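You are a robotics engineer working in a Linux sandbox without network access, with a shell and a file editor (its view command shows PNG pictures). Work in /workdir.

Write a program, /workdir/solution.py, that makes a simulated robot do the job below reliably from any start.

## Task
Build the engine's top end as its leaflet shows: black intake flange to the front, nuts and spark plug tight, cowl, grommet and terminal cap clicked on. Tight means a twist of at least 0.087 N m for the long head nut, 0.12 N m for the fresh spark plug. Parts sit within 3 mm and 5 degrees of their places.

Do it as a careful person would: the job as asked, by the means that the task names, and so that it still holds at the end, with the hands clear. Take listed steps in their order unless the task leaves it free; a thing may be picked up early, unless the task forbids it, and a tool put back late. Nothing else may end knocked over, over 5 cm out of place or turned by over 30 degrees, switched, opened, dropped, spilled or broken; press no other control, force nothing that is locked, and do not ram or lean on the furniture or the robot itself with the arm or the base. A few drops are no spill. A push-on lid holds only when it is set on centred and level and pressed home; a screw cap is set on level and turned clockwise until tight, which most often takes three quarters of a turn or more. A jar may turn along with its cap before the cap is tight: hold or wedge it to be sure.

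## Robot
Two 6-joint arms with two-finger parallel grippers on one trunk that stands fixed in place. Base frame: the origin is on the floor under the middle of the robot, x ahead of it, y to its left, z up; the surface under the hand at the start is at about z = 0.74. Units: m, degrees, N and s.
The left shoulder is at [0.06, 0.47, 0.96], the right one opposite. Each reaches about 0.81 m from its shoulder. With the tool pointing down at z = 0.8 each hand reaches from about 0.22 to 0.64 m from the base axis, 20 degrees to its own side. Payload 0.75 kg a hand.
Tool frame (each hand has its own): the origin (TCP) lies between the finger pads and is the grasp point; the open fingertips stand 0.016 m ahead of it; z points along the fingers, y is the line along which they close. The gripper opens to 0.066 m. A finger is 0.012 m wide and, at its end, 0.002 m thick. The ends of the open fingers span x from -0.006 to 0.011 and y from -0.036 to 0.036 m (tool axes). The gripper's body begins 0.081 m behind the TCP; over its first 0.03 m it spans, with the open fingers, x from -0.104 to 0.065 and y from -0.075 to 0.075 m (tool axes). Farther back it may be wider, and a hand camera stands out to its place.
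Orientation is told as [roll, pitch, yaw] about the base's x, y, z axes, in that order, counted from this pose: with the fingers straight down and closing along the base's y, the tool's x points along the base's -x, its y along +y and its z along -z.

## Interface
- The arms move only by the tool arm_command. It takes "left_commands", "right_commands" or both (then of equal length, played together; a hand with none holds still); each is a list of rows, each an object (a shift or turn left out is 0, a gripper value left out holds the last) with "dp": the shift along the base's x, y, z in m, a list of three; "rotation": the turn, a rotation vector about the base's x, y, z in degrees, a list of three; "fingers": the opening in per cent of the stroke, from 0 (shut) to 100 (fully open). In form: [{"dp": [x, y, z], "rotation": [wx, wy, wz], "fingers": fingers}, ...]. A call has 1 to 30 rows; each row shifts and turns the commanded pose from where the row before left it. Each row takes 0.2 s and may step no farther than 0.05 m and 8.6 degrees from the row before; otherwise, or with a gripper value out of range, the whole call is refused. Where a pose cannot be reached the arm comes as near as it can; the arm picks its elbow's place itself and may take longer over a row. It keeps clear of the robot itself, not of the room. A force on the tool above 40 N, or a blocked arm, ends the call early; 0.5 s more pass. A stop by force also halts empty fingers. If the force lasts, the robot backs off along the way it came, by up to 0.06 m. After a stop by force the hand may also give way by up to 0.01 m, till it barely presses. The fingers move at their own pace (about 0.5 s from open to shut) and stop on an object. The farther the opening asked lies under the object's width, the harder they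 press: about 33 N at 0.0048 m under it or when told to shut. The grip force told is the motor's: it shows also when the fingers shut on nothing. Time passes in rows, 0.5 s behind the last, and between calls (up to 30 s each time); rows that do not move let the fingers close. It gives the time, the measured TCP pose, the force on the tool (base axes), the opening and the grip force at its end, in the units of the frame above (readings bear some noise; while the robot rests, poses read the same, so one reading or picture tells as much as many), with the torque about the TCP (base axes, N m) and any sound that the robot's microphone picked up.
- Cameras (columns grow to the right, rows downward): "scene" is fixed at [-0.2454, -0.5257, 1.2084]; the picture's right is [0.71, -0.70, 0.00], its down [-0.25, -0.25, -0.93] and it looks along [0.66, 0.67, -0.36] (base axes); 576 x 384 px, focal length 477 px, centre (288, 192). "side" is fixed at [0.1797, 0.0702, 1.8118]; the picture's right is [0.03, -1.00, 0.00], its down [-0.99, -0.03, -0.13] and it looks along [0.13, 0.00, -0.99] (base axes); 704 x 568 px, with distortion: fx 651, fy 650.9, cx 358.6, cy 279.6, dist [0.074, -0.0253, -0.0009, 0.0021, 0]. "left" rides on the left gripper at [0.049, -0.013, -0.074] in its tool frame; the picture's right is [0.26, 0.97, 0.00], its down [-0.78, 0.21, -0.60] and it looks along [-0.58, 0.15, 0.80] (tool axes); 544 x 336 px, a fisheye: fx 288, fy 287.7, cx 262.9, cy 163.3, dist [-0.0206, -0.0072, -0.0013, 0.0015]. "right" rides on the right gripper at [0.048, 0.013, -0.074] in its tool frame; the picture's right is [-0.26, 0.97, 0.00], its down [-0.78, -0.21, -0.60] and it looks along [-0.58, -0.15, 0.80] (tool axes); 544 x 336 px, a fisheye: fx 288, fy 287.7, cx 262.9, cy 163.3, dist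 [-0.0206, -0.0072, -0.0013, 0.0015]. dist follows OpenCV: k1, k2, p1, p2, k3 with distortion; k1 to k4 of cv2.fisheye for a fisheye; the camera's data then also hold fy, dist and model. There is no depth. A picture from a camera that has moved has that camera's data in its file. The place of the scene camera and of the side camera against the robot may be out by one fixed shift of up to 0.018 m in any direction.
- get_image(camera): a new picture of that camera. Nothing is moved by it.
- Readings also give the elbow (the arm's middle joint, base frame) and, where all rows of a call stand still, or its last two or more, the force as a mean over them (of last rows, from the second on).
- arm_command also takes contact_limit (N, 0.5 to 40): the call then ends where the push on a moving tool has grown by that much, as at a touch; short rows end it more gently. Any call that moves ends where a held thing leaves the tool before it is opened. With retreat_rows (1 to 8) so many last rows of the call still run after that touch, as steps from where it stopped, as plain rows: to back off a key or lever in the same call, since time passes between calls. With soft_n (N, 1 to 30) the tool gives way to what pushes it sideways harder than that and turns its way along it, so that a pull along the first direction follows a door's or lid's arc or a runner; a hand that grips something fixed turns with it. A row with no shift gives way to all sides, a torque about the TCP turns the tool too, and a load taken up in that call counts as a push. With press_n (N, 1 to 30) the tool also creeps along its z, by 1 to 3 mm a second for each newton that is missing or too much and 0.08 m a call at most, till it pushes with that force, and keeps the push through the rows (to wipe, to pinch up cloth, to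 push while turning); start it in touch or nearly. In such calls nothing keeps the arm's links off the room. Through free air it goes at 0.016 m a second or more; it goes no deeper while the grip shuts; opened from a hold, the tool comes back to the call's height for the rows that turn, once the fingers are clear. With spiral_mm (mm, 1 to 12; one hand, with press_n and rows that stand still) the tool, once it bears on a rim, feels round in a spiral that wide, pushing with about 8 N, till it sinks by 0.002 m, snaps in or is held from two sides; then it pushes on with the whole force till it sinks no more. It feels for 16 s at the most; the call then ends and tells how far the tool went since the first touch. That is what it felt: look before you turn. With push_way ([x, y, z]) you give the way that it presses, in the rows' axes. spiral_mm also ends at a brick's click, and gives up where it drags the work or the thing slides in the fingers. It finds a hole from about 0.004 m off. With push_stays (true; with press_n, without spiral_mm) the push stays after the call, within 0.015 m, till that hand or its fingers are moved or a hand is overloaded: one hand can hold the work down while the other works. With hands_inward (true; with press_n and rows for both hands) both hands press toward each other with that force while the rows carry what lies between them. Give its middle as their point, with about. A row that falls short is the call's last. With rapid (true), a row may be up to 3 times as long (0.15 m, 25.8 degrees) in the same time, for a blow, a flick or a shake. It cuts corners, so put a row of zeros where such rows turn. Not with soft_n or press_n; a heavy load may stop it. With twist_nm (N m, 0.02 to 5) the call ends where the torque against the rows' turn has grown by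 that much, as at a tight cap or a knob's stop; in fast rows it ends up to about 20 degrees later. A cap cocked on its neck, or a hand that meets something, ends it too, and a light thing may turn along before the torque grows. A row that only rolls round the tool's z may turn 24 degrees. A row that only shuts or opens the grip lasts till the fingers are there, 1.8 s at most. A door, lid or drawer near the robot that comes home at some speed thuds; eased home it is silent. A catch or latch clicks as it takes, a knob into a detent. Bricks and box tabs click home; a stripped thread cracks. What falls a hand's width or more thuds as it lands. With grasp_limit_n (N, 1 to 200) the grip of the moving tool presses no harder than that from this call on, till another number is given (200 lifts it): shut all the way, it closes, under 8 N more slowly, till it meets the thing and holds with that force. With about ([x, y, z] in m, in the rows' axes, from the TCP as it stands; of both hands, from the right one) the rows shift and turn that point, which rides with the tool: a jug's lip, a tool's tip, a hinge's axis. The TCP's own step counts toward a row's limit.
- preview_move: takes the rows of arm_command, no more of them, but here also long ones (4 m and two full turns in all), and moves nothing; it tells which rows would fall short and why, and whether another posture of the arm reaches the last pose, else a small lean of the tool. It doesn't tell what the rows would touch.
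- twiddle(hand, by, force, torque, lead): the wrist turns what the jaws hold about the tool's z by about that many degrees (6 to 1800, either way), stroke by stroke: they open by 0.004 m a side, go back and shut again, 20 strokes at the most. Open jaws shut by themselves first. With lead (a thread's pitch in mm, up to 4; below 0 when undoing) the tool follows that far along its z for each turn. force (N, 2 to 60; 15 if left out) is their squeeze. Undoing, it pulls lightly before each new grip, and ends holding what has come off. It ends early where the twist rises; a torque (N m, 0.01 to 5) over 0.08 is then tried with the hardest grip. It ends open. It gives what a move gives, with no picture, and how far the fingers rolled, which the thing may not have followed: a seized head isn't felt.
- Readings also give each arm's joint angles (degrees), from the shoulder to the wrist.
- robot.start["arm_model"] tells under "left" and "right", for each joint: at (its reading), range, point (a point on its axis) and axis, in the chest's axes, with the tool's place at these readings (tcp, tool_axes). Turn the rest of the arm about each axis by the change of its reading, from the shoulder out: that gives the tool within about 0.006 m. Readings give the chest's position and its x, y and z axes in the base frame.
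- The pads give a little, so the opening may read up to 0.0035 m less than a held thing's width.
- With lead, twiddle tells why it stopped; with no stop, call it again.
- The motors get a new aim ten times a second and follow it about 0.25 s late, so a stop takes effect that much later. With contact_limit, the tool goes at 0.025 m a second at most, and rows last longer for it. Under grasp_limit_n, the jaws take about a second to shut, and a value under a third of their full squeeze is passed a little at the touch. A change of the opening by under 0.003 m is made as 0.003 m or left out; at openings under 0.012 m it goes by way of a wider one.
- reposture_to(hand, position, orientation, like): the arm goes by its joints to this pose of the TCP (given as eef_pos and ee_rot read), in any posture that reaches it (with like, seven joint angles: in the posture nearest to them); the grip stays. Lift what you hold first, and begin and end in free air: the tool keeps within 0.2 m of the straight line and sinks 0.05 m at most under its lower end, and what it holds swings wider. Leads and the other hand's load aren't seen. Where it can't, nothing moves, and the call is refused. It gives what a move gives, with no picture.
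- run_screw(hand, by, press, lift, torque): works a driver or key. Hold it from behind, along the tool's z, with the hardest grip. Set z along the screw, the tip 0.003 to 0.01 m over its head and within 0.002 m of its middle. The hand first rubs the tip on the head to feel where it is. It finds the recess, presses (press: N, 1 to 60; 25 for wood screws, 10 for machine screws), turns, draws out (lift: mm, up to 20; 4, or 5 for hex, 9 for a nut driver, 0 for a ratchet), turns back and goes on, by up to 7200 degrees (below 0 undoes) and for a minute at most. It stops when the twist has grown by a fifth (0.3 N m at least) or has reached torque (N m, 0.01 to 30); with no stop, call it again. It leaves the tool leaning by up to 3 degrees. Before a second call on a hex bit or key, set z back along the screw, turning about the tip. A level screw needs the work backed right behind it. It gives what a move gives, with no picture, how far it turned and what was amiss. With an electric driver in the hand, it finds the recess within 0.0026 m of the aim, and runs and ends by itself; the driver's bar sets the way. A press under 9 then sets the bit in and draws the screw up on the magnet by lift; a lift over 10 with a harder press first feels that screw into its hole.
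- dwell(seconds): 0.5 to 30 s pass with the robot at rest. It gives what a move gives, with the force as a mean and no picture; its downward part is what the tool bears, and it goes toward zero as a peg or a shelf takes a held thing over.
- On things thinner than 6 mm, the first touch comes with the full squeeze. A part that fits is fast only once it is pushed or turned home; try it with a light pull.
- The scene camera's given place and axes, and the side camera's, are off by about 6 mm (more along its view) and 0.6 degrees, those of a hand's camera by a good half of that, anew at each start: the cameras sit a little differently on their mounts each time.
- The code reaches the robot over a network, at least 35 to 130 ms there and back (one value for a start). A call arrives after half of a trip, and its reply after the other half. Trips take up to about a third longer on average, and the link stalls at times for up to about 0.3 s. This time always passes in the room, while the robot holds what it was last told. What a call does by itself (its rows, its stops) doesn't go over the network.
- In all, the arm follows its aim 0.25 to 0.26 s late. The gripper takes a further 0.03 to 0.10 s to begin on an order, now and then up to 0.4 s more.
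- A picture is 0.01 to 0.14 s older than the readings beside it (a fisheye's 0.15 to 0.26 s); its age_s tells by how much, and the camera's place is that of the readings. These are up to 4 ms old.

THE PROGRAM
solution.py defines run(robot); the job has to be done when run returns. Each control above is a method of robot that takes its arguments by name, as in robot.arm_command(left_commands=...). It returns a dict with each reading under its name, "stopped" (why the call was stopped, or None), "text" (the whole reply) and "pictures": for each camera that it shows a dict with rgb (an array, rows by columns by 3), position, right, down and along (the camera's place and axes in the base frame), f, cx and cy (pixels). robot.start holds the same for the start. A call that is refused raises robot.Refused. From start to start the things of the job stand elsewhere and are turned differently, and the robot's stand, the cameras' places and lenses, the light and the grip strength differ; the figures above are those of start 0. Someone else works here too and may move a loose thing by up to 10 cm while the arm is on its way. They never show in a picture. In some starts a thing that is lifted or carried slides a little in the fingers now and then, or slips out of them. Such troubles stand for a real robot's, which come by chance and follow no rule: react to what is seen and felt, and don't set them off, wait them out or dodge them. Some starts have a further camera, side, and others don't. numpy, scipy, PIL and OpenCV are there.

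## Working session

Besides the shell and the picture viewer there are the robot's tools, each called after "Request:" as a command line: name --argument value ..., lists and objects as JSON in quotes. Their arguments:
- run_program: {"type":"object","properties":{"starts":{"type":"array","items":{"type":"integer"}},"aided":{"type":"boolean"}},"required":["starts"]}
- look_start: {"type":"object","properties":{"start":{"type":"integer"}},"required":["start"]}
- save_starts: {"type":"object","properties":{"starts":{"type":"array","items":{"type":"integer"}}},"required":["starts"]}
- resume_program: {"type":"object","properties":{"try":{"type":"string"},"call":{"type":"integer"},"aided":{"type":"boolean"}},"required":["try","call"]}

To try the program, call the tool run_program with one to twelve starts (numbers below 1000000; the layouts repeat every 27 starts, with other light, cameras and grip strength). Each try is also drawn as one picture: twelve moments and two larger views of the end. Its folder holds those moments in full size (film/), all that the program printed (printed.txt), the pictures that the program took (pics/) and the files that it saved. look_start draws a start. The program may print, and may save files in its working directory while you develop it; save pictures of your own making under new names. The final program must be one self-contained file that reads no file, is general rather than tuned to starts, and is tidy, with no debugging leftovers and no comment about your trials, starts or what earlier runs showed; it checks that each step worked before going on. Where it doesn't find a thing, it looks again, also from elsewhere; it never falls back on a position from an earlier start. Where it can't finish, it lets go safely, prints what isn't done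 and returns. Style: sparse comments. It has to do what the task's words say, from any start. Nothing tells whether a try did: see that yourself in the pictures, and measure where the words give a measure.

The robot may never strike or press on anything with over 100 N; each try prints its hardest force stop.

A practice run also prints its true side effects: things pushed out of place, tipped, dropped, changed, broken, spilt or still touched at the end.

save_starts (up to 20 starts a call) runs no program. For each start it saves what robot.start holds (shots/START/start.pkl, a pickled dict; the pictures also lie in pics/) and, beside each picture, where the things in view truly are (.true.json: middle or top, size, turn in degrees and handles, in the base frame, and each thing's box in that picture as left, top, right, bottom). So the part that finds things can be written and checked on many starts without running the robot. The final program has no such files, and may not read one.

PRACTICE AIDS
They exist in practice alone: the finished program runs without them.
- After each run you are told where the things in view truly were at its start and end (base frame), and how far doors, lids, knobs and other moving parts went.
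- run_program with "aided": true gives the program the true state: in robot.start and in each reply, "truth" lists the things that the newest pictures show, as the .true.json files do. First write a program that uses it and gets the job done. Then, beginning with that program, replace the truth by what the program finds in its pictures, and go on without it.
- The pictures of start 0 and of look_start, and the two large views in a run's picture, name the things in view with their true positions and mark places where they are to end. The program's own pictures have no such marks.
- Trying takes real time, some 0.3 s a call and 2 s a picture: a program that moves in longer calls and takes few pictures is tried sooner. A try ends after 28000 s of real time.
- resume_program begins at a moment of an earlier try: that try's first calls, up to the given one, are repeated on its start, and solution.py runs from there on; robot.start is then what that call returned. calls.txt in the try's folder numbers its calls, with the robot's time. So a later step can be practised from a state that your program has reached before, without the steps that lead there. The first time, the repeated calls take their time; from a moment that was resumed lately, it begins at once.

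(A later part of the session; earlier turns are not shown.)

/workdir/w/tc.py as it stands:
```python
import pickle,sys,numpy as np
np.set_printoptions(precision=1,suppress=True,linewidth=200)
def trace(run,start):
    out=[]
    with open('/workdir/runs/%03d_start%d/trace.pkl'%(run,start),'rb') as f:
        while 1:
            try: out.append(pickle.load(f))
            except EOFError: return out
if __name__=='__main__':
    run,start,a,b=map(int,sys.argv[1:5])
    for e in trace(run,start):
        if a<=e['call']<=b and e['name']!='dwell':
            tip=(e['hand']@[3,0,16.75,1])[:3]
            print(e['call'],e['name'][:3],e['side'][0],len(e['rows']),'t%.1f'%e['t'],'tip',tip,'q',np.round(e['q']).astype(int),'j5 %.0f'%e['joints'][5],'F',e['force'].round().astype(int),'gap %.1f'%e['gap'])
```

```bash
cd /workdir; cat w/src/f_room.py w/src/g_find.py
```

```text
# ---------------------------------------------------------------- keeping clear

def skin(solids, pitch):
    """Points spread over the faces of four-sided solids."""
    points = []
    for solid in solids:
        low, high = solid.corners[:4], solid.corners[4:]
        for t in np.linspace(0, 1, int(norm(high - low).max() / pitch) + 2):
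            ring = low + t * (high - low)
            for a, b in zip(ring, np.roll(ring, -1, 0)):
                points.append(np.linspace(a, b, int(norm(b - a) / pitch) + 1, endpoint=False))
    return np.concatenate(points)


PALM_SOLIDS = [*[Solid(s * np.array([(38, 0), (24, 75), (-24, 75), (-38, 0)]), -108, -80, show='') for s in (1, -1)],
               Solid(rectangle(34, 50, x=49), -108, -80, show=''), Solid(rectangle(70, 56, x=-70), -150, -88, show=''),
               Solid(rectangle(70, 70), -230, -108, show='')]
PALM = skin(PALM_SOLIDS, 18)
BALLS = np.array([(0, 0, -5, 38), (0, 35, -55, 38), (0, -35, -55, 38), (0, 45, -105, 45), (0, -45, -105, 45),
                  (-72, 0, -115, 45), (45, 0, -92, 38), (0, 0, -165, 48)], float)


@lru_cache
def finger_skin(gap, pitch):
    return skin(finger_solids(gap), pitch)


def finger_ridges(gap):
    """Points along the long edges of the fingers' ends."""
    return np.concatenate([np.linspace(s.corners[4:], s.corners[:4], 40)[:11].reshape(-1, 3) for s in finger_solids(gap)[::2]])


def hand_shape(gap):
    return Shape(*finger_solids(gap, 's'), *PALM_SOLIDS)


def forearm(arm, Q):
    elbow, wrist, _ = (arm.base @ T for T in links(Q))
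    t = np.linspace(0, 1, 9)[:, None]
    return elbow[..., None, :3, 3] * t + wrist[..., None, :3, 3] * (1 - t)


def balls(arm, Q):
    return np.concatenate([carry(arm.calibration.hand(Q), BALLS[:, :3]), forearm(arm, Q)], -2), np.r_[BALLS[:, 3], [45] * 9]


def apart(arm, Q, other, q=None):
    """Room between this arm, at each of the readings Q, and the other."""
    (here, r), (there, s) = balls(arm, Q), balls(other, other.q if q is None else q)
    return (norm(here[..., None, :] - there) - r[:, None] - s).min((-1, -2))


def widened(image, radius):
    pitch = radius // 4
    steps = square_grid(radius - pitch)
    disc = (norm(steps) < radius - pitch + 0.3) & ((steps % max(pitch, 1) == 0) | (np.abs(steps) == radius - pitch)).all(-1)
    return cv2.dilate(cv2.dilate(image, np.ones((2 * pitch + 1,) * 2, np.uint8)), disc.astype(np.uint8))


class Relief:
    """The height of everything on the table on a 1 mm grid, and how deep the robot would reach into it."""
    CORNER, SIZE = np.array([-400, -480]), (840, 1120)

    def __init__(self, bodies, floor):
        self.heights = floor.copy()
        for body in bodies:
            for solid in body.shape.solids:
                corners, T = carry(body.pose, solid.corners), body.pose @ solid.place
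                cells = np.clip(corners[:, :2] - self.CORNER, 0, np.array(self.SIZE) - 2)
                (x0, y0), (x1, y1) = cells.min(0).astype(int), cells.max(0).astype(int) + 2
                mask = np.zeros((x1 - x0, y1 - y0), np.uint8)
                cv2.fillConvexPoly(mask, cv2.convexHull(np.round(cells - [x0, y0]).astype(np.int32)[:, ::-1].copy()), 1)
                if lean(T) < 10 and solid.holes and solid.holes[0][2] > 10:
                    cv2.circle(mask, tuple(np.round(T[:2, 3] - self.CORNER - [x0, y0]).astype(int)[::-1].tolist()), int(solid.holes[0][2]), 0, -1)
                patch = self.heights[x0:x1, y0:y1]
                patch[mask > 0] = np.maximum(patch[mask > 0], corners[:, 2].max())
        self.maps = {0: self.heights}

    def depth(self, points, margin):
        if margin not in self.maps:
            self.maps[margin] = widened(self.heights, margin)
        i, j = (np.clip((points[..., k] - (self.CORNER[k] - 0.5)).astype(np.int32), 0, self.SIZE[k] - 1) for k in (0, 1))
        return np.maximum((self.maps[margin].take(i * self.SIZE[1] + j) - points[..., 2]).max(-1), 0)

    def arm_depth(self, arm, Q, margin=0):
        palm = carry(arm.calibration.hand(Q), PALM) - [0, 0, 4 + margin]
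        return np.maximum(self.depth(palm, 10 + margin), self.depth(forearm(arm, Q) - [0, 0, 40 + margin], 36))

    def reach_depth(self, arm, Q, margin):
        """The same for the whole arm with its fingers and its load."""
        points = finger_skin(round(arm.gap), 9)
        if arm.held:
            points = np.r_[points, carry(arm.held.local, arm.held.shape.corners[::2])]
        fingers = carry(arm.calibration.hand(Q), points) - [0, 0, margin]
        return np.maximum(self.depth(fingers, 4 + margin), self.arm_depth(arm, Q, margin))


def arc(start, goal, pace=1.0):
    """Joint readings from start to goal, evenly by the joints and a row apart."""
    poses = links(np.linspace(start, goal, 9))[2]
    d = offset(poses[1:], poses[:-1])
    count = max(norm(d[:, :3]).sum() / 6.5, norm(d[:, 3:]).sum() / 28, np.abs(goal - start).max() / 8) / pace
    return np.linspace(start, goal, int(count + 0.999) + 1)[1:]


def sweep(arm, path):
    """A long move through free air."""
    arm.bias, arm.drift = np.zeros(6), np.eye(4)
    if not arm.follow(path):
        raise Trouble(f'the {arm.side} arm was stopped on its way')
    arm.move(path[-1])


def raised(q, height):
    """Joint readings with the hand that much higher, drawn in where the arm would have to stretch."""
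    T = shift(z=height) @ links(q)[2]
    wrist = T[:3, 3] - HAND * T[:3, 2]
    T[:2, 3] -= unit(wrist[:2]) * max(0, norm(wrist[:2]) - np.sqrt(max(590 ** 2 - wrist[2] ** 2, 0)))
    up = joints_for(T)
    return np.clip(np.where(np.abs(up - q) < 60, up, q), JOINT_LOW + 3, JOINT_HIGH - 3) if height else q


def route(arm, goal, relief):
    """Way points to the goal by the joints, and how near the way comes to anything."""
    start, best = arm.q, None
    for first, last in sorted(np.ndindex(5, 5), key=sum):
        stops = [start, raised(start, 55 * first), raised(goal, 55 * last), goal]
        Q = np.concatenate([[start]] + [arc(a, b, 0.5) for a, b in zip(stops, stops[1:])])
        gap = apart(arm, Q, arm.rig.other(arm))
        risk = np.maximum(relief.reach_depth(arm, Q, 1), -gap)
        cost = 30 * risk.sum() + relief.reach_depth(arm, Q, 14).sum() + np.maximum(25 - gap, 0).sum() + 0.5 * len(Q)
        if best is None or cost < best[0]:
            best = cost, stops, risk[3:-2].max(initial=0)
        if cost <= 0.5 * len(Q):
            break
    return best[1:]


def travel(arm, goal, relief, make_way=True):
    """Goes to these joint readings clear of all things. The other arm makes way if it has to and holds nothing."""
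    stops, risk = route(arm, goal, relief)
    other = arm.rig.other(arm)
    if risk > 6 and make_way and not (other.held or other.is_parked):
        travel(other, other.parked, relief, False)
        stops, risk = route(arm, goal, relief)
    if risk > 6:
        raise Trouble(f'the {arm.side} arm has no free way')
    sweep(arm, [q for a, b in zip(stops, stops[1:]) for q in arc(a, b, 0.7 if arm.held else 1.0)] or [goal])


# ---------------------------------------------------------------- finding things

CELL = 2
GROUND = np.stack(np.meshgrid(*[np.arange(c, c + n, CELL) for c, n in zip(Relief.CORNER, Relief.SIZE)], indexing='ij'), -1)


def cell(point):
    return tuple(np.clip(np.round((point[:2] - Relief.CORNER) / CELL).astype(int), 0, np.array(GROUND.shape[:2]) - 1))


def footprints(views):
    """The cells of the table that the views show, and those of them where something stands."""
    seen, bare = np.zeros((2,) + GROUND.shape[:2])
    for view in views:
        near = norm(GROUND - view.eye[:2]) < 330
        points = np.c_[GROUND[near], np.full(near.sum(), 3)]
        uv, weight = view.project(points), norm(points - view.eye) ** -2.0
        seen[near] += weight * view.shows(uv)
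        bare[near] += weight * view.at(view.bare, uv)
    return seen > 0, (seen > 0) & (bare <= 0.35 * seen)


def covered(bodies, margin=0):
    mask = np.zeros(GROUND.shape[:2], np.uint8)
    for body in bodies:
        for solid in body.shape.solids:
            cells = (carry(body.pose, solid.corners)[:, :2] - Relief.CORNER) / CELL
            cv2.fillConvexPoly(mask, cv2.convexHull(np.round(cells[:, ::-1]).astype(np.int32)), 1)
    return widened(mask, margin // CELL) > 0


def nearest_views(views, point, count):
    around = point + np.r_[np.eye(3), -np.eye(3)] * 4
    views = sorted(views, key=lambda view: norm(view.eye - point))
    return list(islice((view for view in views if view.shows(view.project(around)).all()), count))


def neighbours(bodies, point, reach=130):
    return [body for body in bodies if norm(body.pose[:2, 3] - point[:2]) < reach]


def play(kind):
    return min(7 + kind.radius / 5, 14)


def box_grid(step, *reaches):
    return np.stack(np.meshgrid(*[square_grid(reach, step)[0, :, 1] for reach in reaches], indexing='ij'), -1)


def slid(part, views, blockers, grid, lenient=0.0, far=1e6):
    """Shifts a part to the point of this grid where its edges match the views best, and not too far. Gives that match."""
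    total, count, axes = np.zeros(grid.shape[:3]), 10, (part.pose @ inverse(part.local))[:3, :3]
    for view in views:
        edges = view.outline(part, blockers)
        if len(edges) > 8:
            here, *moved = view.project(part.middle + np.r_[np.zeros((1, 3)), axes.T])
            scores = view.matches(part.pose, edges, grid @ (moved - here))
            total += len(edges) * (scores + lenient * (maximum_filter(scores, 3) - scores))
            count += len(edges)
    best = (total / count - norm(grid) / far).argmax()
    part.local = shift(*grid.reshape(-1, 3)[best]) @ part.local
    return total.flat[best] / count


def search(part, views, blockers, guesses, grid, loose):
    """Finds a part near one of these poses, the nearer to the first the likelier. Gives the share of its edges that show."""
    pairs, reaches = [(view, part) for view in views], (7, 5, 4, 3, 2, 2) * (part.kind is not WASHER) + (1.5, 1.5)
    far = 3.6 * max(part.kind.radius, part.kind.height) if part.parent else 150

    def doubt():
        return norm(offset(part.local, guesses[0]) / spread(300, far))

    def fitted(guess):
        part.local = guess
        support = share(refine(pairs, {part: (guess, loose)}, blockers, reaches)[0])
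        return support - doubt(), support, part.local

    def moved(guess):
        part.local = guess
        return slid(part, views, blockers, grid, far=1.5 * far) - doubt() / 1.5, part.local
    fits = [fitted(guesses[0])]
    if part.parent is None or fits[0][0] < part.kind.sure + 0.2:
        fits += [fitted(pose) for _, pose in sorted(map(moved, guesses), key=lambda m: -m[0])[:5]]
    _, support, part.local = max(fits, key=lambda f: f[0] - (part.parent is not None and not between_pads(part.shape, f[2], views[0].gap)))
    return support


def fit(part, views, blockers, loose, reach=0, anchors=()):
    """Fits a resting part to the views. Gives the share of its edges that they confirm."""
    free = {view.hand: (view.hand.local, spread(0.12, 0.5)) for view in views}
    free[part] = part.local, loose
    pairs = dict.fromkeys((view, body) for view in views for body in [part, *anchors])
    support, _ = refine(pairs, free, blockers, (9, 7, 6, 5)[4 - reach:] + (4, 3, 2, 1.5, 1.5))
    return share({pair: value for pair, value in support.items() if pair[1] is part})


def has_its_colour(part, views):
    """Whether the middling colour just inside a part's edges is that of its kind."""
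    tints = [np.zeros((1, 3))]
    for view in views:
        edges = view.outline(part)
        P = carry(part.pose, edges[:, :3])
        side = unit(np.cross(P - view.eye, edges[:, 3:] @ part.pose[:3, :3].T))
        P = np.r_[P + 1.5 * side, P - 1.5 * side]
        tints.append(view.at(view.tints, view.project(P[hidden(part, P + 60 * unit(P - view.eye), view.eye)])))
    wanted = part.kind.tint
    return (np.abs(np.median(np.concatenate(tints), 0) - wanted) < [0.7, 0.15, 0.12] + [0, 0.3, 0.45] * np.abs(wanted)).all()


def mark_evidence(part, views, blockers):
    """Above 0 where the views show a part's mark on the side where its frame has it."""
    place, reverse, weights, level = MARKS[part.kind]
    total = 0.0
    for side, T in (1, part.pose @ place), (-1, part.pose @ reverse @ place):
        spot = carry(T, [(x, y, 0) for x, y in circle(2, count=4)])
        for view in views:
            facing, uv = unit(view.eye - T[:3, 3]) @ T[:3, 2], view.project(spot)
            if facing > 0.3 and view.shows(uv).all() and not any(hidden(b, spot, view.eye).any() for b in blockers if b is not part):
                total += side * facing * np.clip(view.at(view.tints, uv).mean(0) @ weights - level, -0.3, 0.6)
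    return total


def placements(kind, rests, ground):
    """Every place where a thing of this kind could rest on these cells, roughly."""
    half = int(max(kind.radius, kind.height) / CELL) + 2
    i, j = cell(np.zeros(2))
    for rest in rests:
        outline = covered([Part(kind, rest)])[i - half:i + half + 1, j - half:j + half + 1].astype(np.float32)
        cover = cv2.filter2D(ground.astype(np.float32), -1, outline / outline.sum(), borderType=cv2.BORDER_CONSTANT)
        points, cover = GROUND[cover > 0.5], cv2.GaussianBlur(cover, (0, 0), 2)[cover > 0.5]
        while len(points):
            point = points[cover.argmax()]
            yield shift(*point) @ rest
            others = np.abs(points - point).max(1) > 1.3 * play(kind)
            others &= (cover > min(cover.max() - 0.1, 0.62 if kind.lies else 1)) | (norm(points - point) > 0.8 * half * CELL)
            points, cover = points[others], cover[others]


def rests_on(part, relief):
    """Whether a small part would lie on what is under it, neither sunk into it nor in the air."""
    points = carry(part.pose, part.shape.corners * [0.6, 0.6, 1])
    return part.kind.radius > 15 or relief.depth(points, 0) < 2.5 and relief.depth(points - [0, 0, 4 + part.kind.height / 8], 0) > 0


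def detect(kind, poses, views, bodies, allowed, count=1):
    """The best things of this kind that the views show near these poses, each with the share of its edges that show."""
    parts, grid = [Part(kind, pose) for pose in poses], box_grid(play(kind) / 11.01, play(kind), play(kind), 0)

    def match(part, looks):
        return slid(part, nearest_views(views, part.middle, looks), neighbours(bodies, part.middle, 90) * (kind is RAILS), grid, 0.5)
    if len(parts) > 300 * count:
        parts = sorted(parts, key=lambda part: -match(Part(kind, part.pose), 1))[:150 * count]
    fitted, hands = [], [view.hand.local for view in views]
    for part in sorted(parts, key=lambda part: -match(part, 3))[:100 * count]:
        if len(fitted) < 6 + 5 * count and sum(norm(part.middle - other.middle) < 8 for _, other in fitted) < 5 and allowed(part):
            seen_by = nearest_views(views, part.middle, 4)
            loose = spread([6, 6, 5] if kind.height < 3 else [1.5, 1.5, 5], [3, 3, 0.6])
            fitted.append((fit(part, seen_by, neighbours(bodies, part.middle), loose) if seen_by else 0, part))
            for view, hand in zip(views, hands):
                view.hand.local = hand
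    best = []
    for support, part in sorted(fitted, key=lambda f: -f[0]):
        if support > part.sure and allowed(part) and all(norm((part.middle - other.middle)[:2]) > 1.5 * kind.radius for _, other in best):
            best.append((support, part))
    return best[:count]


def opened(mask, radius):
    disc = cv2.getStructuringElement(cv2.MORPH_ELLIPSE, (2 * (radius // CELL) + 1,) * 2)
    return cv2.morphologyEx(mask.astype(np.uint8), cv2.MORPH_OPEN, disc) > 0


def without_shadows(taken, known):
    """The taken cells but for the known ones and the scraps that hang on to these."""
    labels = cv2.connectedComponents(opened(taken & ~known, 4).astype(np.uint8))[1]
    scraps = np.unique(labels[widened(known.astype(np.uint8), 2) > 0])
    scraps = scraps[(scraps > 0) & (np.bincount(labels.ravel())[scraps] < 300)]
    return taken & ~known & ~np.isin(labels, scraps)


def behind_the_rim(taken):
    x, y = np.moveaxis(GROUND, -1, 0)
    rim = (taken[:, np.abs(y[0]) < 300].mean(1) > 0.8) & (x[:, 0] < -180)
    return x > x[rim, 0].max(initial=-999)


def on_table(taken):
    """The cells that belong neither to the table's surroundings nor to a leaflet."""
    vast = cv2.morphologyEx(taken.astype(np.uint8), cv2.MORPH_OPEN, np.ones((41, 61), np.uint8))
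    return (widened(vast, 7) == 0) & behind_the_rim(taken)


def clutter_heights(unknown, body_front):
    """Heights to keep above, for cells that hold unknown things: wider things count as higher, and leaflets lean back."""
    x = GROUND[..., 0]
    things = (opened(unknown, 4) & behind_the_rim(unknown)).astype(np.uint8)
    heights = np.where(things, np.minimum(8 + 2.3 * CELL * cv2.distanceTransform(things, cv2.DIST_L2, 3), 60), -0.5)
    walls = cv2.morphologyEx(things * (x > 100), cv2.MORPH_CLOSE, np.ones((1, 41), np.uint8))
    walls = np.maximum.accumulate(cv2.morphologyEx(walls, cv2.MORPH_OPEN, np.ones((11, 61), np.uint8)), 0)
    heights = np.where(walls, np.clip(2.3 * CELL * np.cumsum(walls, 0), heights, 280), heights)
    heights[x < body_front] = 98
    return np.kron(heights, np.ones((CELL, CELL))).astype(np.float32)
```

```bash
cd /workdir; cat w/src/a_geom.py w/src/b_solid.py; cat w/ed.py; cat w/sm.py; cat w/slips.py; cat w/dev.py; cat w/b52.py w/b56.py
```

```text
"""Builds the top end of a small engine with two arms and their hand cameras.

Lengths are in mm. The world frame stands on the table under the cylinder's axis, x toward the leaflet.
"""
from functools import cached_property, lru_cache
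from itertools import islice

import cv2
import numpy as np
from scipy.ndimage import maximum_filter
from scipy.optimize import least_squares
from scipy.spatial.transform import Rotation


class Trouble(Exception):
    """A step did not go as it should."""


class Missing(Trouble):
    """A part is nowhere to be seen."""


# ---------------------------------------------------------------- poses

def shift(x=0.0, y=0.0, z=0.0):
    T = np.eye(4)
    T[:3, 3] = x, y, z
    return T


def turn(axis, degrees):
    a = np.radians(degrees)
    T = np.zeros(np.shape(a) + (4, 4)) + np.eye(4)
    i, j = {'x': (1, 2), 'y': (2, 0), 'z': (0, 1)}[axis]
    T[..., i, i] = T[..., j, j] = np.cos(a)
    T[..., j, i] = np.sin(a)
    T[..., i, j] = -np.sin(a)
    return T


def inverse(T):
    return np.linalg.inv(T)


def carry(T, points):
    return np.asarray(points) @ np.swapaxes(T[..., :3, :3], -1, -2) + (T[:3, 3] if T.ndim == 2 else T[..., None, :3, 3])


def nudged(T, d):
    """T turned about its own origin by d[:3] (degrees) and shifted by d[3:], both in the parent's axes."""
    out = T.copy()
    out[:3, :3] = cv2.Rodrigues(np.radians(np.array(d[:3], float)))[0] @ T[:3, :3]
    out[:3, 3] += d[3:]
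    return out


def offset(A, B):
    """The nudge that takes B to A."""
    rotation = Rotation.from_matrix(A[..., :3, :3] @ np.swapaxes(B[..., :3, :3], -1, -2))
    return np.concatenate([rotation.as_rotvec(degrees=True), A[..., :3, 3] - B[..., :3, 3]], -1)


def norm(v):
    return np.sqrt(np.einsum('...i,...i->...', v, v))


def unit(v):
    return v / (norm(v)[..., None] + 1e-12)


def heading(v):
    return np.degrees(np.arctan2(v[..., 1], v[..., 0]))


def lean(T):
    """Angle between a pose's z and the upright."""
    return np.degrees(np.arccos(np.clip(T[..., 2, 2], -1, 1)))


def wrapped(degrees, period=360.0):
    return (degrees + period / 2) % period - period / 2


DOWN = turn('y', 180)
EVERY_15 = turn('z', np.arange(0, 360, 15))


# ---------------------------------------------------------------- arm geometry, from the shoulder

UPPER_ARM, ELBOW_SET, FOREARM, HAND = 300.0, 59.55, 300.0, 199.72
JOINT_LOW = np.array([-170, -95, 25, -165, 12, -168])
JOINT_HIGH = np.array([170, 68, 165, 165, 121, 168])


def links(q):
    """Poses of the elbow, the wrist and the tool."""
    q = np.moveaxis(np.asarray(q, float), -1, 0)
    elbow = turn('z', q[0]) @ turn('y', q[1]) @ shift(ELBOW_SET, 0, UPPER_ARM) @ turn('y', q[2])
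    wrist = elbow @ shift(z=FOREARM) @ turn('z', q[3]) @ turn('y', q[4])
    return elbow, wrist, wrist @ turn('z', q[5]) @ shift(z=HAND)


def joints_for(T):
    """Joint angles for tool poses, elbow up and wrist bent forward; the arm is stretched where they are out of reach."""
    w = T[..., :3, 3] - HAND * T[..., :3, 2]
    upper, bend = np.hypot(UPPER_ARM, ELBOW_SET), np.arctan2(ELBOW_SET, UPPER_ARM)
    c = (norm(w) ** 2 - upper ** 2 - FOREARM ** 2) / (2 * upper * FOREARM)
    e = np.arccos(np.clip(c, -1, 1))
    q0 = heading(w)
    q1 = np.degrees(np.arctan2(norm(w[..., :2]), w[..., 2])
                    - np.arctan2(FOREARM * np.sin(e), upper + FOREARM * np.cos(e)) - bend)
    q2 = np.degrees(e + bend)
    M = turn('y', -q1 - q2) @ turn('z', -q0) @ T
    return np.stack([q0, q1, q2, heading(M[..., :2, 2]), lean(M),
                     np.degrees(np.arctan2(M[..., 2, 1], -M[..., 2, 0]))], -1)


def joint_margin(q):
    return np.minimum(q - JOINT_LOW, JOINT_HIGH - q).min(-1)


def weight_torques(q):
    """Rough torque of the arm's own weight on each joint, N m."""
    q = np.asarray(q, float)
    elbow, wrist, tool = links(q)
    e, w = elbow[..., :3, 3], wrist[..., :3, 3]
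    hand = (tool @ [-10, 0, -90, 1])[..., :3]
    masses = [(1, 0.8, 0.7 * e), (2, 0.75, 0.45 * e + 0.55 * w), (5, 0.75, hand)]
    joints = [(1, 0 * e, elbow[..., :3, 1]), (2, e, elbow[..., :3, 1]), (3, e, elbow[..., :3, 2]), (4, w, wrist[..., :3, 1])]
    out = np.zeros_like(q)
    for j, origin, axis in joints:
        for last, mass, centre in masses:
            if last >= j:
                arm = centre - origin
                out[..., j] += mass * 9.81e-3 * (arm[..., 0] * axis[..., 1] - arm[..., 1] * axis[..., 0])
    return out


# ---------------------------------------------------------------- solids

def circle(radius, x=0.0, y=0.0, count=None):
    count = count or int(np.clip(4 * round(radius * 0.5 + 2), 12, 40))
    a = np.arange(count) * 2 * np.pi / count
    return np.c_[x + radius * np.cos(a), y + radius * np.sin(a)]


def polygon(across_flats, count):
    a = (np.arange(count) + 0.5) * 2 * np.pi / count + np.pi / 2
    return across_flats / 2 / np.cos(np.pi / count) * np.c_[np.cos(a), np.sin(a)]


def rectangle(length, width, radius=0.0, x=0.0, y=0.0):
    out = []
    for k, (sx, sy) in enumerate([(1, 1), (-1, 1), (-1, -1), (1, -1)]):
        a = np.radians(90 * k + np.linspace(0, 90, 5 if radius else 1))
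        out.append(np.c_[x + sx * (length / 2 - radius) + radius * np.cos(a),
                         y + sy * (width / 2 - radius) + radius * np.sin(a)])
    return np.concatenate(out)


class Solid:
    """A convex outline drawn up from z0 to z1, with round holes.

    show picks the edges that a camera can rely on: t(op), b(ottom), s(ides), h(ole rims), c(reases).
    """

    def __init__(self, outline, z0, z1, top=None, holes=(), show='tbsh', place=np.eye(4), pitch=2.0):
        top = outline if top is None else top
        low, high = np.c_[outline, np.full(len(outline), z0)], np.c_[top, np.full(len(top), z1)]
        side = unit(np.cross(np.roll(low + high, -1, 0) - low - high, high - low))
        up = np.tile([0.0, 0, 1], (len(low), 1))
        self.place, self.holes, self.z0, self.z1 = place, list(holes), z0, z1
        self.back = inverse(place)
        self.normals = np.r_[side, up[:1], -up[:1]]
        self.levels = np.r_[(side * low).sum(1), z1, -z0]
        self.corners = carry(place, np.r_[low, high])
        self.middle = np.r_[low, high].mean(0)
        self.radius = norm(np.r_[low, high] - self.middle).max()
        lines = []
        if 't' in show:
            lines.append((high, np.roll(high, -1, 0), up, side))
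        if 'b' in show:
            lines.append((low, np.roll(low, -1, 0), -up, side))
        if 's' in show:
            lines.append((low, high, np.roll(side, 1, 0), side))
        for x, y, r in self.holes if 'h' in show else []:
            rim = circle(r, x, y)
            wall = unit(np.c_[[x, y] - (rim + np.roll(rim, -1, 0)) / 2, np.zeros(len(rim))])
            for z, face in (z1, 1.0), (z0, -1.0):
                ring = np.c_[rim, np.full(len(rim), z)]
                lines.append((ring, np.roll(ring, -1, 0), 0 * wall + [0, 0, face], wall))
        self.edges = np.zeros((0, 13))
        for a, b, first, second in lines:
            count = np.maximum(1, np.round(norm(b - a) / pitch)).astype(int)
            i = np.repeat(np.arange(len(a)), count)
            t = np.concatenate([(np.arange(n) + 0.5) / n for n in count])[:, None]
            crease = ('c' in show) & ((first * second).sum(1) < 0.8)
            axes = [v[i] @ place[:3, :3].T for v in (unit(b - a), first, second)]
            self.edges = np.r_[self.edges, np.c_[carry(place, a[i] + t * (b - a)[i]), *axes, crease[i]]]

    def hides(self, points, eye, grow=-0.2):
        P, eye = carry(self.back, points), carry(self.back, eye)
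        way = unit(eye - P)
        along = np.maximum(((self.middle - P) * way).sum(1), 0)
        near = np.flatnonzero(norm(P + along[:, None] * way - self.middle) < self.radius + max(grow, 0) * 2)
        out = np.zeros(len(P), bool)
        if len(near):
            P, way = P[near], way[near]
            rate = way @ self.normals.T + 1e-9
            t = (self.levels + grow - P @ self.normals.T) / rate
            enter = np.maximum(np.where(rate < 0, t, -1e9).max(1), 0)
            leave = np.where(rate > 0, t, 1e9).min(1)
            hit = (enter < leave) & (leave < norm(eye - P))
            for x, y, r in self.holes:
                ends = [norm((P + s[:, None] * way)[:, :2] - [x, y]) for s in (enter, np.maximum(leave, enter))]
                hit &= np.maximum(*ends) > r - grow
            out[near] = hit
        return out


def rod(radius, z0, z1, top_radius=None, x=0.0, y=0.0, **options):
    low = circle(radius, x, y)
    return Solid(low, z0, z1, circle(top_radius or radius, x, y, len(low)), **options)


class Shape:
    def __init__(self, *solids, margin=-0.2):
        self.solids, self.margin = solids, margin
        self.edges = np.concatenate([s.edges for s in solids])
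        self.corners = np.concatenate([s.corners for s in solids])

    def facing(self, eye):
        """Which edge points lie on an outline, or on a crease that faces the eye."""
        look = eye - self.edges[:, :3]
        a, b = (look * self.edges[:, 6:9]).sum(1) > 0, (look * self.edges[:, 9:12]).sum(1) > 0
        return np.flatnonzero((a != b) | (a & (self.edges[:, 12] > 0)))

    def hides(self, points, eye):
        out = np.zeros(len(points), bool)
        for solid in self.solids:
            out |= solid.hides(points, eye, self.margin)
        return out


class Wires(Shape):
    """Bare lines, each given by its ends and its number of points."""

    def __init__(self, lines):
        self.solids = ()
        self.edges = np.array([np.r_[a + (b - a) * (i + 0.5) / n, unit(b - a), 0, 0, 1, 0, 0, -1, 1]
                               for a, b, n in lines for i in range(n)])


class Frame:
    """A pose that pictures may refine, in a parent frame or in the world, and the shape that rides on it."""

    def __init__(self, local, shape=None, parent=None):
        self.local, self.shape, self.parent = local.copy(), shape, parent

    @property
    def pose(self):
        return self.local if self.parent is None else self.parent.pose @ self.local

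    def chain(self):
        return [self] + (self.parent.chain() if self.parent else [])


def hidden(body, points, eye):
    back = inverse(body.pose)
    return body.shape.hides(carry(back, points), carry(back, eye))
def sub(f,a,b,n=1):
    f=f if '/' in f or f.endswith('.py') else __import__('glob').glob('/workdir/w/src/%s_*.py'%f)[0]
    s=open(f).read(); assert s.count(a)>=1,(f,a); assert n!=1 or s.count(a)==1,(f,a,s.count(a)); open(f,'w').write(s.replace(a,b))
def between(f,a,b,new):
    f=f if '/' in f or f.endswith('.py') else __import__('glob').glob('/workdir/w/src/%s_*.py'%f)[0]
    s=open(f).read(); assert s.count(a)==1,(f,a,s.count(a)); i=s.index(a); j=s.index(b,i+1) if b else len(s); open(f,'w').write(s[:i]+new+s[j:])
import sys,glob,re
# sm.py run [starts]: one line for each start
for d in sorted(glob.glob('/workdir/runs/%03d_start*'%int(sys.argv[1])),key=lambda d:int(d.split('start')[-1])):
    s=int(d.split('start')[-1])
    if sys.argv[2:] and str(s) not in sys.argv[2:]: continue
    out=[]; cur=None; hov=0
    try: lines=open(d+'/log.txt').read().split('\n')
    except: continue
    for l in lines:
        m=re.search(r'=== deliver (\d+) (\w+)',l)
        if m:
            hov=0
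            if m[1]!=cur: cur=m[1]; out.append(' '+cur)
            else: out.append('+')
        elif 'TROUBLE' in l:
            t=l.split('TROUBLE ')[1]; t=re.sub(r'the (base gasket|copper gasket|spark plug|terminal cap|washer|nut|barrel|head|cowl|grommet) ?','',t)
            out.append('<%s@%s>'%(' '.join(t.replace('the ','').replace('is ','').split()[:3]),l[1:l.index('|')]))
        elif 'STOPPED' in l: out.append('FAIL')
        elif 'REFUSED' in l: out.append('r')
        elif ' STOP ' in l and 'force' in l: out.append('F')
        elif 'Traceback' in l: out.append('CRASH')
        elif '] hover' in l:
            hov+=1
            if hov>1+(cur=='1'): out.append('h')
    print('%d(%d):'%(s,s%27)+''.join(out))
import sys,glob,re; sys.path.insert(0,'/workdir/w')
from tc import *
run=int(sys.argv[1])
for d in sorted(glob.glob('/workdir/runs/%03d_start*'%run)):
    s=int(d.split('start')[-1]); T={e['call']:e for e in trace(run,s)}; g=None
    for l in open(d+'/log.txt'):
        m=re.match(r'\[(\d+)\|',l)
        if not m: continue
        c=int(m[1])
        if ' gap ' in l and ' for ' in l: g=c
        if 'slipped' in l:
            e=T[c]; p=T[max(k for k in T if k<c)]; f=lambda e:(e['hand']@[3,0,16.75,1])[:3].round().astype(int)
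            print(s,c,l.split()[3],'+%d'%(c-g),e['name'][:3],len(e['rows']),f(p),'->',f(e),'gap %.1f->%.1f'%(p['gap'],e['gap']),str(e['stopped'])[8:18])
import glob,pickle,sys,os,time
sys.path.insert(0,'/workdir/w')
for f in sorted(glob.glob('/workdir/w/src/[a-y]_*.py')): exec(compile(open(f).read(),f,'exec'))
from mont import mont
np.set_printoptions(precision=2,suppress=True,linewidth=200)
def rpy_pose(p,rpy):
    T=np.eye(4); T[:3,:3]=Rotation.from_euler('xyz',rpy,degrees=True).as_matrix(); T=T@DOWN; T[:3,3]=np.array(p)*1e3; return T
def cam_pose(p):
    T=np.eye(4); T[:3,:3]=Rotation.from_matrix(np.c_[p['right'],p['down'],p['along']]).as_matrix(); T[:3,3]=np.array(p['position'])*1e3; return T
def old(run,i,start='*'):
    f=sorted(glob.glob('/workdir/runs/%03d_start%s/%02d_*.pkl'%(run,start,i)))[0]; r=pickle.load(open(f,'rb')); h=list(r['pictures'])[0]; p=r['pictures'][h]
    T=rpy_pose(r[h+'_eef_pos'],r[h+'_ee_rot']); v=View(p,T,inverse(T)@cam_pose(p),r[h+'_finger_gap']*1e3); v.r=r; v.h=h; v.read=T; v.p=p; v.name='%d_%d'%(run,i); return v
def drawv(v,bodies,size=500,blockers=(),pad=15,gamma=1.,box=None,dots=True):
    U=[];C=[]
    for b in bodies:
        e=v.outline(b,list(bodies)+list(blockers))
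        if len(e):
            P,uv,n,_=v.across(b.pose,e); d,t=v.find_edges(uv,n,1.5); U.append(uv); C.append((t>.15)&(abs(d)<.8))
    if not U: U=[np.array([[0,0],[543,335.]])]; C=[np.zeros(2,bool)]
    uv=np.concatenate(U); ok=np.concatenate(C); c=uv if box is None else v.project(box)
    x0,y0=np.clip(c.min(0)-pad,0,[500,290]).astype(int); x1,y1=np.clip(c.max(0)+pad,[x0+20,y0+20],[544,336]).astype(int)
    s=size/max(x1-x0,y1-y0); a=v.rgb[y0:y1,x0:x1,::-1]
    if gamma!=1: a=((a/255.)**gamma*255).astype(np.uint8)
    a=cv2.resize(a,None,fx=s,fy=s,interpolation=cv2.INTER_CUBIC)
    if dots:
      for p,k in zip(uv,ok): cv2.circle(a,tuple(int(x) for x in ((p-[x0,y0]+.5)*s-.5)*16),18,(0,255,0) if k else (255,0,255),-1,cv2.LINE_AA,4)
    return np.ascontiguousarray(a[::-1,::-1])
def fitshape(make,par,names,pairs,free,reaches=(4,3,2,2,1.5,1.5),blockers=lambda v:(),pri=3.):
    """pairs: (view, body); make(par,view)->Shape"""
    frames=list(free); nf=len(names); p0=dict(par)
    for reach in reaches:
        N=nf+6*len(frames); H=np.zeros((N,N)); g=np.zeros(N); cache={}; res=[]
        for v,b in pairs:
            key=v.gap if getattr(make,'gap',0) else 0
            if key not in cache:
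                s0=make(par,v); D=[]
                for n in names:
                    for eps in (1e-3,-1e-3):
                        s1=make({**par,n:par[n]+eps},v)
                        if s1.edges.shape==s0.edges.shape and abs(s1.edges[:,:3]-s0.edges[:,:3]).max()<.3: break
                    D.append((s1.edges[:,:3]-s0.edges[:,:3])/eps if s1.edges.shape==s0.edges.shape else 0*s0.edges[:,:3])
                s0.edges=np.c_[s0.edges,np.arange(len(s0.edges))]; cache[key]=s0,np.array(D).reshape(nf,len(s0.edges),3)
            s0,D=cache[key]; b.shape=s0; T=b.pose
            e=s0.edges[s0.facing(carry(inverse(T),v.eye))]; e=e[v.shows(v.project(carry(T,e[:,:3])))]
            for o in [b]+list(blockers(v)):
                k=inverse(o.pose); e=e[~o.shape.hides(carry(k@T,e[:,:3]),carry(k,v.eye))]
            if len(e)<4: continue
            P,uv,n,sl=v.across(T,e); d,t=v.find_edges(uv,n,reach); J=np.zeros((len(P),N)); i=e[:,-1].astype(int)
            J[:,:nf]=((D[:,i]@T[:3,:3].T)*sl).sum(2).T
            for k,f in enumerate(frames):
                sg=(f in b.chain())-(f in v.camera.chain())
                if sg:
                    A=f.parent.pose[:3,:3] if f.parent else np.eye(3); J[:,nf+6*k:nf+6*k+6]=sg*np.c_[np.radians(np.cross(P-f.pose[:3,3],sl))@A,sl@A]
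            w=t/(1+(d/(.3*reach))**2)/(.4*reach)**2; c=np.flatnonzero(abs(J).sum(0)); H[np.ix_(c,c)]+=J[:,c].T@(J[:,c]*w[:,None]); g+=J.T@(w*d); res.append(abs(d[t>.3])); v.sup=np.mean((t>.15)&(abs(d)<.8))
        pr=np.concatenate([np.full(nf,pri**-2.)]+[np.asarray(free[f][1],float)**-2 for f in frames]); dr=np.concatenate([[par[n]-p0[n] for n in names]]+[offset(f.local,free[f][0]) for f in frames])
        x=np.linalg.solve(H+np.diag(pr),g-pr*dr)
        for i,n in enumerate(names): par[n]+=x[i]
        for k,f in enumerate(frames): f.local=nudged(f.local,x[nf+6*k:nf+6*k+6])
    C=np.linalg.inv(H+np.diag(pr))
    print(' '.join('%s=%.2f(%.2f)'%(n,par[n],C[i,i]**.5) for i,n in enumerate(names)),'| med %.3f'%np.median(np.concatenate(res)),'sup %.2f'%np.mean([v.sup for v,b in pairs if hasattr(v,'sup')]))
def nv(run,start,i):
    d='/workdir/runs/%03d_start%d/v%04d'%(run,start,i); r=pickle.load(open(d+'.pkl','rb')); p=dict(r['pic']); p['rgb']=cv2.imread(d+'.png')[:,:,::-1]
    v=View(p,r['hand'],r['mount'],r['gap']); v.r=r; v.q=r['q']; v.side=r['side']; v.n=i; return v
def crop(v,P,R,size=450,gamma=.75):
    c=v.project(np.array(P,float)); s=size/2/(R*288/norm(np.array(P)-v.eye))
    A=np.array([[-s,0,size/2+s*c[0]],[0,-s,size/2+s*c[1]]]); a=cv2.warpAffine(np.ascontiguousarray(v.rgb[:,:,::-1]),A,(size,size),flags=cv2.INTER_CUBIC)
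    return ((a/255.)**gamma*255).astype(np.uint8),A
def over(v,P,R,bodies,size=450,gamma=.75):
    a,A=crop(v,P,R,size,gamma)
    for b in bodies:
        e=v.outline(b,bodies)
        if len(e):
            _,uv,n,_=v.across(b.pose,e); d,t=v.find_edges(uv,n,1.5)
            for p,k in zip(uv,(t>.15)&(abs(d)<.8)): cv2.circle(a,tuple(int(x) for x in (A@np.r_[p,1])*16),16,(0,255,0) if k else (255,0,255),-1,cv2.LINE_AA,4)
    return a
NAMED = dict(base=BASE_GASKET, barrel=BARREL, copper=COPPER_GASKET, head=HEAD, washer=WASHER, nut=NUT, plug=PLUG, cowl=COWL, grommet=GROMMET, cap=CAP)
def st(run,start,tag):
    S=pickle.load(open('/workdir/runs/%03d_start%d/%s.state'%(run,start,tag),'rb')); out=[]
    for n,T,m,h in S['parts']:
        p=Part([k for k in KINDS if k.name==n][0],T); p.mounted=m; p.side=h; out.append(p)
    return out
class Fake:
    def __init__(s): s.start={}
    def put(s,side,q,gap=66.):
        T=shift(60,470 if side=='left' else -470,960)@links(q)[2]
        s.start.update({side+'_eef_pos':T[:3,3]/1e3,side+'_ee_rot':Rotation.from_matrix((T@DOWN)[:3,:3]).as_euler('xyz',degrees=True),side+'_finger_gap':gap/1e3,side+'_force':[0,0,0]})
def offline(run,start,tag):
    global START,ORIGIN,log,DEV
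    src=open('/workdir/w/devhook.py').read(); DEV={}; START=start; log=lambda *a:print(*a)
    exec(src[src.index('LAY='):src.index('START =')],globals()); ORIGIN=np.array([440+LAY[start%27][0],30+LAY[start%27][1],740.])
    exec(src[src.index('NAMED = '):src.index('def shot(')],globals())
    f=Fake(); S=pickle.load(open('/workdir/runs/%03d_start%d/%s.state'%(run,start,tag),'rb'))
    for side,c in zip(('left','right'),S['arms']): f.put(side,c['command'])
    globals()['shot']=lambda *a,**k:None
    return load(f,run,tag)
SURV={s:(34 if s<=116 else 35 if s in(118,119,120,121,123,125) else 36) for s in range(108,135)}
def survey(start):
    run=SURV[start]; out=[]
    for l in open('/workdir/runs/%03d_start%d/log.txt'%(run,start)):
        if ' survey ' in l and 'SAVED' not in l:
            a,b=l.split()[2:4]; out+=[nv(run,start,i) for i in range(int(a),int(b))]
    b=offline(run,start,'survey')
    for v in out: v.arm=getattr(b.rig,v.side); v.hand.local=v.arm.calibration.hand(v.q)
    return b,out

LIMIT = 2300
SKIP = range(13, 16)
def secure(self, seat): return True
Job.secure = secure

LIMIT = 6600
```

```bash
cd /workdir; for d in runs/056_start*; do echo $d $(grep -h '^done' $d/printed.txt) $(wc -l < $d/calls.txt) $(ls $d/v*.png | wc -l); done; nproc; df -h /workdir | tail -1; du -sh runs; python w/sm.py 56
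```

```text
runs/056_start272 done 15 t=3196 real 6686 cpu 212 2077 286
runs/056_start273 done 16 t=3076 real 5123 cpu 218 1939 285
runs/056_start275 done 16 t=2905 real 4781 cpu 170 1955 285
runs/056_start277 done 16 t=3478 real 5745 cpu 238 2220 327
runs/056_start278 done 16 t=3269 real 5818 cpu 242 2105 299
runs/056_start279 done 16 t=3475 real 5519 cpu 265 2272 335
runs/056_start281 done 16 t=3080 real 4968 cpu 248 1991 279
runs/056_start285 done 15 t=3670 real 6911 cpu 272 2482 374
runs/056_start287 done 15 t=3410 real 6627 cpu 299 2308 333
runs/056_start291 done 15 t=2958 real 4999 cpu 221 1985 298
runs/056_start294 done 16 t=3424 real 5329 cpu 358 2197 307
runs/056_start295 done 16 t=3336 real 5572 cpu 214 2174 319
2
/dev/vda        252G   11G   71G  13% /
8.7G	runs
272(2): 0 1+ 2 3 4 5 6 7+ 8 9+ 10 11 12 13 14 15hhhhhhh<does not go@2056>
273(3): 0 1 2 3 4 5 6 7+ 8 9 10 11 12 13hhhh 14 15+hh
275(5): 0 1h 2<sticks on its@375>+ 3 4 5 6 7 8 9 10 11 12 13hh 14 15hhhh
277(7): 0+ 1+ 2 3 4 5 6+ 7 8 9 10 11 12 13h 14 15hhhhhhh
278(8): 0 1 2 3 4 5 6+ 7+ 8 9 10 11+ 12<right arm cannot@1592>+ 13hhhhhhh 14 15hh
279(9): 0 1 2<slipped from fingers@354>+ 3 4 5h 6<fingers missed@641>++ 7 8 9 10 11<fingers missed@1384>+ 12 13hhhhhhh<does not go@1818>+<slipped from fingers@1857>+hhhh 14<slipped from fingers@2032>+ 15+
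281(11): 0 1 2 3 4 5 6+h 7+ 8 9 10 11 12 13hhh 14 15h
285(15): 0 1 2 3 4 5 6 7+ 8 9 10 11 12 13 14<fingers missed@1793>+ 15hhhhhhh<does not go@1993>+hhhhhhh<does not go@2119>+hhhhhhh<does not go@2233>+hhhhhhh<does not go@2347>+hhhhhhh<does not go@2465>
287(17): 0 1+ 2 3 4<seems to have@509>+h 5<seems to have@588>+ 6 7+ 8+ 9 10 11<fingers missed@1405>+<fingers missed@1442>+<fingers missed@1479>+<fingers missed@1520>+<fingers missed@1555>+<fingers missed@1588>FAIL 12<fingers missed@1620>++ 13+hhhhhhh<does not go@1976>+hhh 14h 15
291(21): 0 1 2 3 4 5 6 7 8<slipped from fingers@700>+ 9 10<fingers missed@1079>+<fingers missed@1112>+<fingers missed@1145>+<fingers missed@1178>+<fingers missed@1211>+<fingers missed@1244>FAIL 11r 12 13hh 14 15hhhhhhh<does not go@1889>+
294(24): 0 1 2 3 4+<no longer where@498>+ 5<slipped from fingers@579>+ 6+ 7 8 9 10+ 11 12 13h 14<seems to have@2016>+ 15
295(25): 0h 1+hhhhhh<does not go@440>+ 2 3 4 5 6 7+ 8 9 10 11<no longer where@1454>+ 12 13hh 14 15hh
```

```bash
cd /workdir; for r in 45 46 47 48 49 50 51 52 53 54 55 56; do echo "run $r: $(ls -d runs/0${r}_start* 2>/dev/null | wc -l)"; python w/slips.py $r 2>/dev/null | cut -c1-120; done 2>&1 | head -90
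```

```text
run 45: 3
run 46: 2
run 47: 3
run 48: 3
run 49: 6
162 962 washer +6 arm 17 [-117  -15  192] -> [ -32 -156   88] gap 66.1->0.0 in row 4 (
162 988 washer +1 rep 0 [-148 -275    8] -> [-149 -274   11] gap 12.5->0.0 (right han
162 1030 washer +1 rep 0 [-132 -276    0] -> [-133 -276    3] gap 12.5->0.0 (right han
162 1089 washer +1 rep 0 [-133 -275    0] -> [-133 -275    3] gap 12.5->0.0 (right han
162 1131 washer +1 rep 0 [-134 -272    0] -> [-133 -272    4] gap 12.5->0.0 (right han
162 1191 washer +1 rep 0 [-134 -269    0] -> [-135 -269    2] gap 12.5->0.0 (right han
162 1365 washer +2 rep 0 [  43 -180    6] -> [  43 -180    6] gap 9.1->0.0 (right han
162 1425 washer +18 rep 0 [ 22 -18 157] -> [ 21 -17 173] gap 9.9->0.0 (right han
162 1535 nut +46 rep 0 [ 19  21 166] -> [ 22  19 187] gap 9.1->0.0 (right han
164 890 washer +5 arm 21 [  1  65 207] -> [-18 -15 178] gap 65.8->0.0 in row 21 
164 1773 nut +6 arm 30 [ -68 -239  143] -> [ -90 -172  104] gap 10.5->0.0 in row 29 
170 808 washer +1 rep 0 [-160 -174    8] -> [-161 -175   11] gap 12.3->0.0 (right han
170 838 washer +1 rep 0 [-150 -275    8] -> [-151 -274   11] gap 12.3->0.0 (right han
run 50: 12
216 279 base +4 arm 13 [-151  269   54] -> [-133  267   38] gap 59.7->31.9 in row 13 
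217 345 washer +1 rep 0 [-158 -219    6] -> [-158 -218   11] gap 12.5->0.0 (right han
217 798 washer +1 rep 0 [-160 -217    6] -> [-161 -217   10] gap 15.7->0.0 
217 1404 washer +2 rep 0 [-160 -216    9] -> [-159 -215   10] gap 10.9->0.0 (right han
217 1738 washer +1 rep 0 [-160 -217    6] -> [-160 -217    9] gap 15.7->0.0 
219 496 spark +3 rep 0 [ -25 -152   41] -> [ -23 -151   70] gap 18.9->0.0 (right han
222 647 washer +2 rep 0 [-154 -234    9] -> [-154 -234   10] gap 10.5->0.0 (right han
222 686 washer +1 rep 0 [-158 -277    6] -> [-159 -278    9] gap 15.7->0.0 
222 717 washer +1 rep 0 [-156 -192    6] -> [-156 -192    9] gap 14.0->0.0 
222 767 washer +2 rep 0 [-148 -228   10] -> [-148 -228   10] gap 11.6->0.0 (right han
222 898 washer +1 rep 0 [-160 -278    6] -> [-162 -277    9] gap 14.3->0.0 
222 954 washer +2 rep 0 [-150 -229   10] -> [-150 -229   10] gap 11.6->0.0 (right han
223 729 washer +2 rep 0 [-159 -217   10] -> [-158 -217   11] gap 10.7->0.0 (right han
223 780 washer +1 rep 0 [-161 -219    5] -> [-161 -219    9] gap 14.8->0.0 
238 225 washer +4 arm 6 [-108 -272   80] -> [-104 -277   27] gap 12.7->0.0 in row 6 (
238 875 washer +1 rep 0 [-154 -216    7] -> [-154 -216   10] gap 12.5->0.0 (right han
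238 925 washer +1 rep 0 [-154 -215    7] -> [-152 -215   10] gap 12.7->0.0 (right han
238 978 washer +2 rep 0 [-155 -216   10] -> [-155 -216   11] gap 11.0->0.0 (right han
238 1027 washer +2 rep 0 [-154 -216   10] -> [-154 -216   10] gap 9.7->0.0 (right han
238 1108 washer +1 rep 0 [-156 -216    7] -> [-157 -216   10] gap 15.2->0.0 
238 1273 washer +2 rep 0 [-160 -217    9] -> [-158 -216   13] gap 10.3->0.0 (right han
run 51: 12
231 837 grommet +1 rep 0 [118 -49   9] -> [117 -50   9] gap 36.3->35.0 (right han
run 52: 12
249 811 washer +3 arm 20 [-154 -273   35] -> [-152 -287   36] gap 12.7->10.9 in row 17 
257 1160 spark +3 rep 0 [ -25 -150   45] -> [ -24 -149   70] gap 21.6->4.0 
260 313 barrel +4 arm 30 [ 84 178  67] -> [ -3 117  96] gap 57.5->0.0 in row 8 (
264 1091 nut +26 rep 0 [ 19 -25 164] -> [ 31   2 186] gap 9.0->0.0 (right han
267 365 copper +4 arm 21 [-132  179   43] -> [-18  60 176] gap 53.4->33.0 in row 13 
267 414 copper +1 rep 0 [-41  91   2] -> [-43  93   4] gap 53.7->52.2 (left hand
267 460 copper +1 rep 0 [-42  91   2] -> [-44  93   4] gap 53.7->52.2 (left hand
267 506 copper +1 rep 0 [-43  91   3] -> [-44  93   5] gap 53.7->52.5 (left hand
267 548 copper +1 rep 0 [-43  91   3] -> [-43  92   5] gap 53.4->51.3 (left hand
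267 594 copper +1 rep 0 [-43  92   3] -> [-43  92   7] gap 53.7->52.5 (left hand
267 843 washer +27 arm 30 [-20 -19 156] -> [-19 -20 169] gap 7.2->0.0 in row 1 (
267 961 washer +30 rep 0 [-22 -22 154] -> [-22 -23 165] gap 6.9->0.0 (left hand
run 53: 1
run 54: 1
run 55: 6
run 56: 12
279 354 copper +2 rep 0 [-137  188   10] -> [-137  187   25] gap 53.6->42.0 (right han
279 1857 cowl +3 arm 26 [-172   57   61] -> [-121   59  127] gap 35.9->0.0 in row 5 (
279 2032 grommet +1 rep 0 [ 90 -95   7] -> [ 90 -95   7] gap 37.8->37.8 (right han
291 700 nut +3 arm 30 [ -93 -181   36] -> [ -69 -109  112] gap 9.0->0.0 in row 15 
294 579 washer +3 arm 20 [-152 -259   35] -> [-149 -242   36] gap 13.3->10.8 in row 4 (
```

```bash
cd /workdir; grep -n "slipped" -B3 -A12 runs/052_start260/log.txt | cut -c1-220 | head -50; cat w/sh.py
```

```text
39-[308|65] at grasp [ 0.3 -0.8  0.3] F [-0. -0.  2.]
40-[309|65] gap 57.5 for 58 force 32.9 miss [ 0.6  0.3 -1.3]
41-[313|65] STOP arm_command stopped in row 8 (left hand): the held thing left the tool; the commanded pose is now the measured one []
42:[313|65] TROUBLE the barrel slipped from the fingers
43-[317|65] === deliver 1 barrel t=392 real 620
44-[330|68] found barrel []
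45-[402|85] found barrel []
46-[415|88] found barrel []
47-[428|91] found barrel []
48-[443|94] found barrel []
49-[456|97] found barrel []
50-[469|100] found barrel []
51-[482|103] found barrel []
52-[495|106] found barrel []
53-[571|124] found barrel []
54-[571|124] STOPPED the barrel cannot be found
import sys,glob,cv2
sys.path.insert(0,'/workdir/w')
from mont import mont
# sh.py run start [cols scale] [indices]
run,start=int(sys.argv[1]),sys.argv[2]; cols=int(sys.argv[3]) if len(sys.argv)>3 else 4; sc=float(sys.argv[4]) if len(sys.argv)>4 else .8
d='/workdir/runs/%03d_start%s/'%(run,start); fs=[]
for a in sys.argv[5:]:
    k='v' if a[0]=='v' else 'o'; a=a.lstrip('vo'); r=a.split('-')
    for i in range(int(r[0]),int(r[-1])+1): fs+=glob.glob(d+'%s%04d.%s'%(k,i,'jpg' if k=='o' else 'png'))
fs=fs or sorted(glob.glob(d+'o*.jpg'))
ims=[cv2.imread(f)[::-1,::-1].copy() if f.endswith('png') else cv2.imread(f) for f in fs]
mont(ims,cols,'/workdir/w/m.png',sc,[f[-8:-4] if f.endswith('png') else '' for f in fs]); print(len(fs))
```

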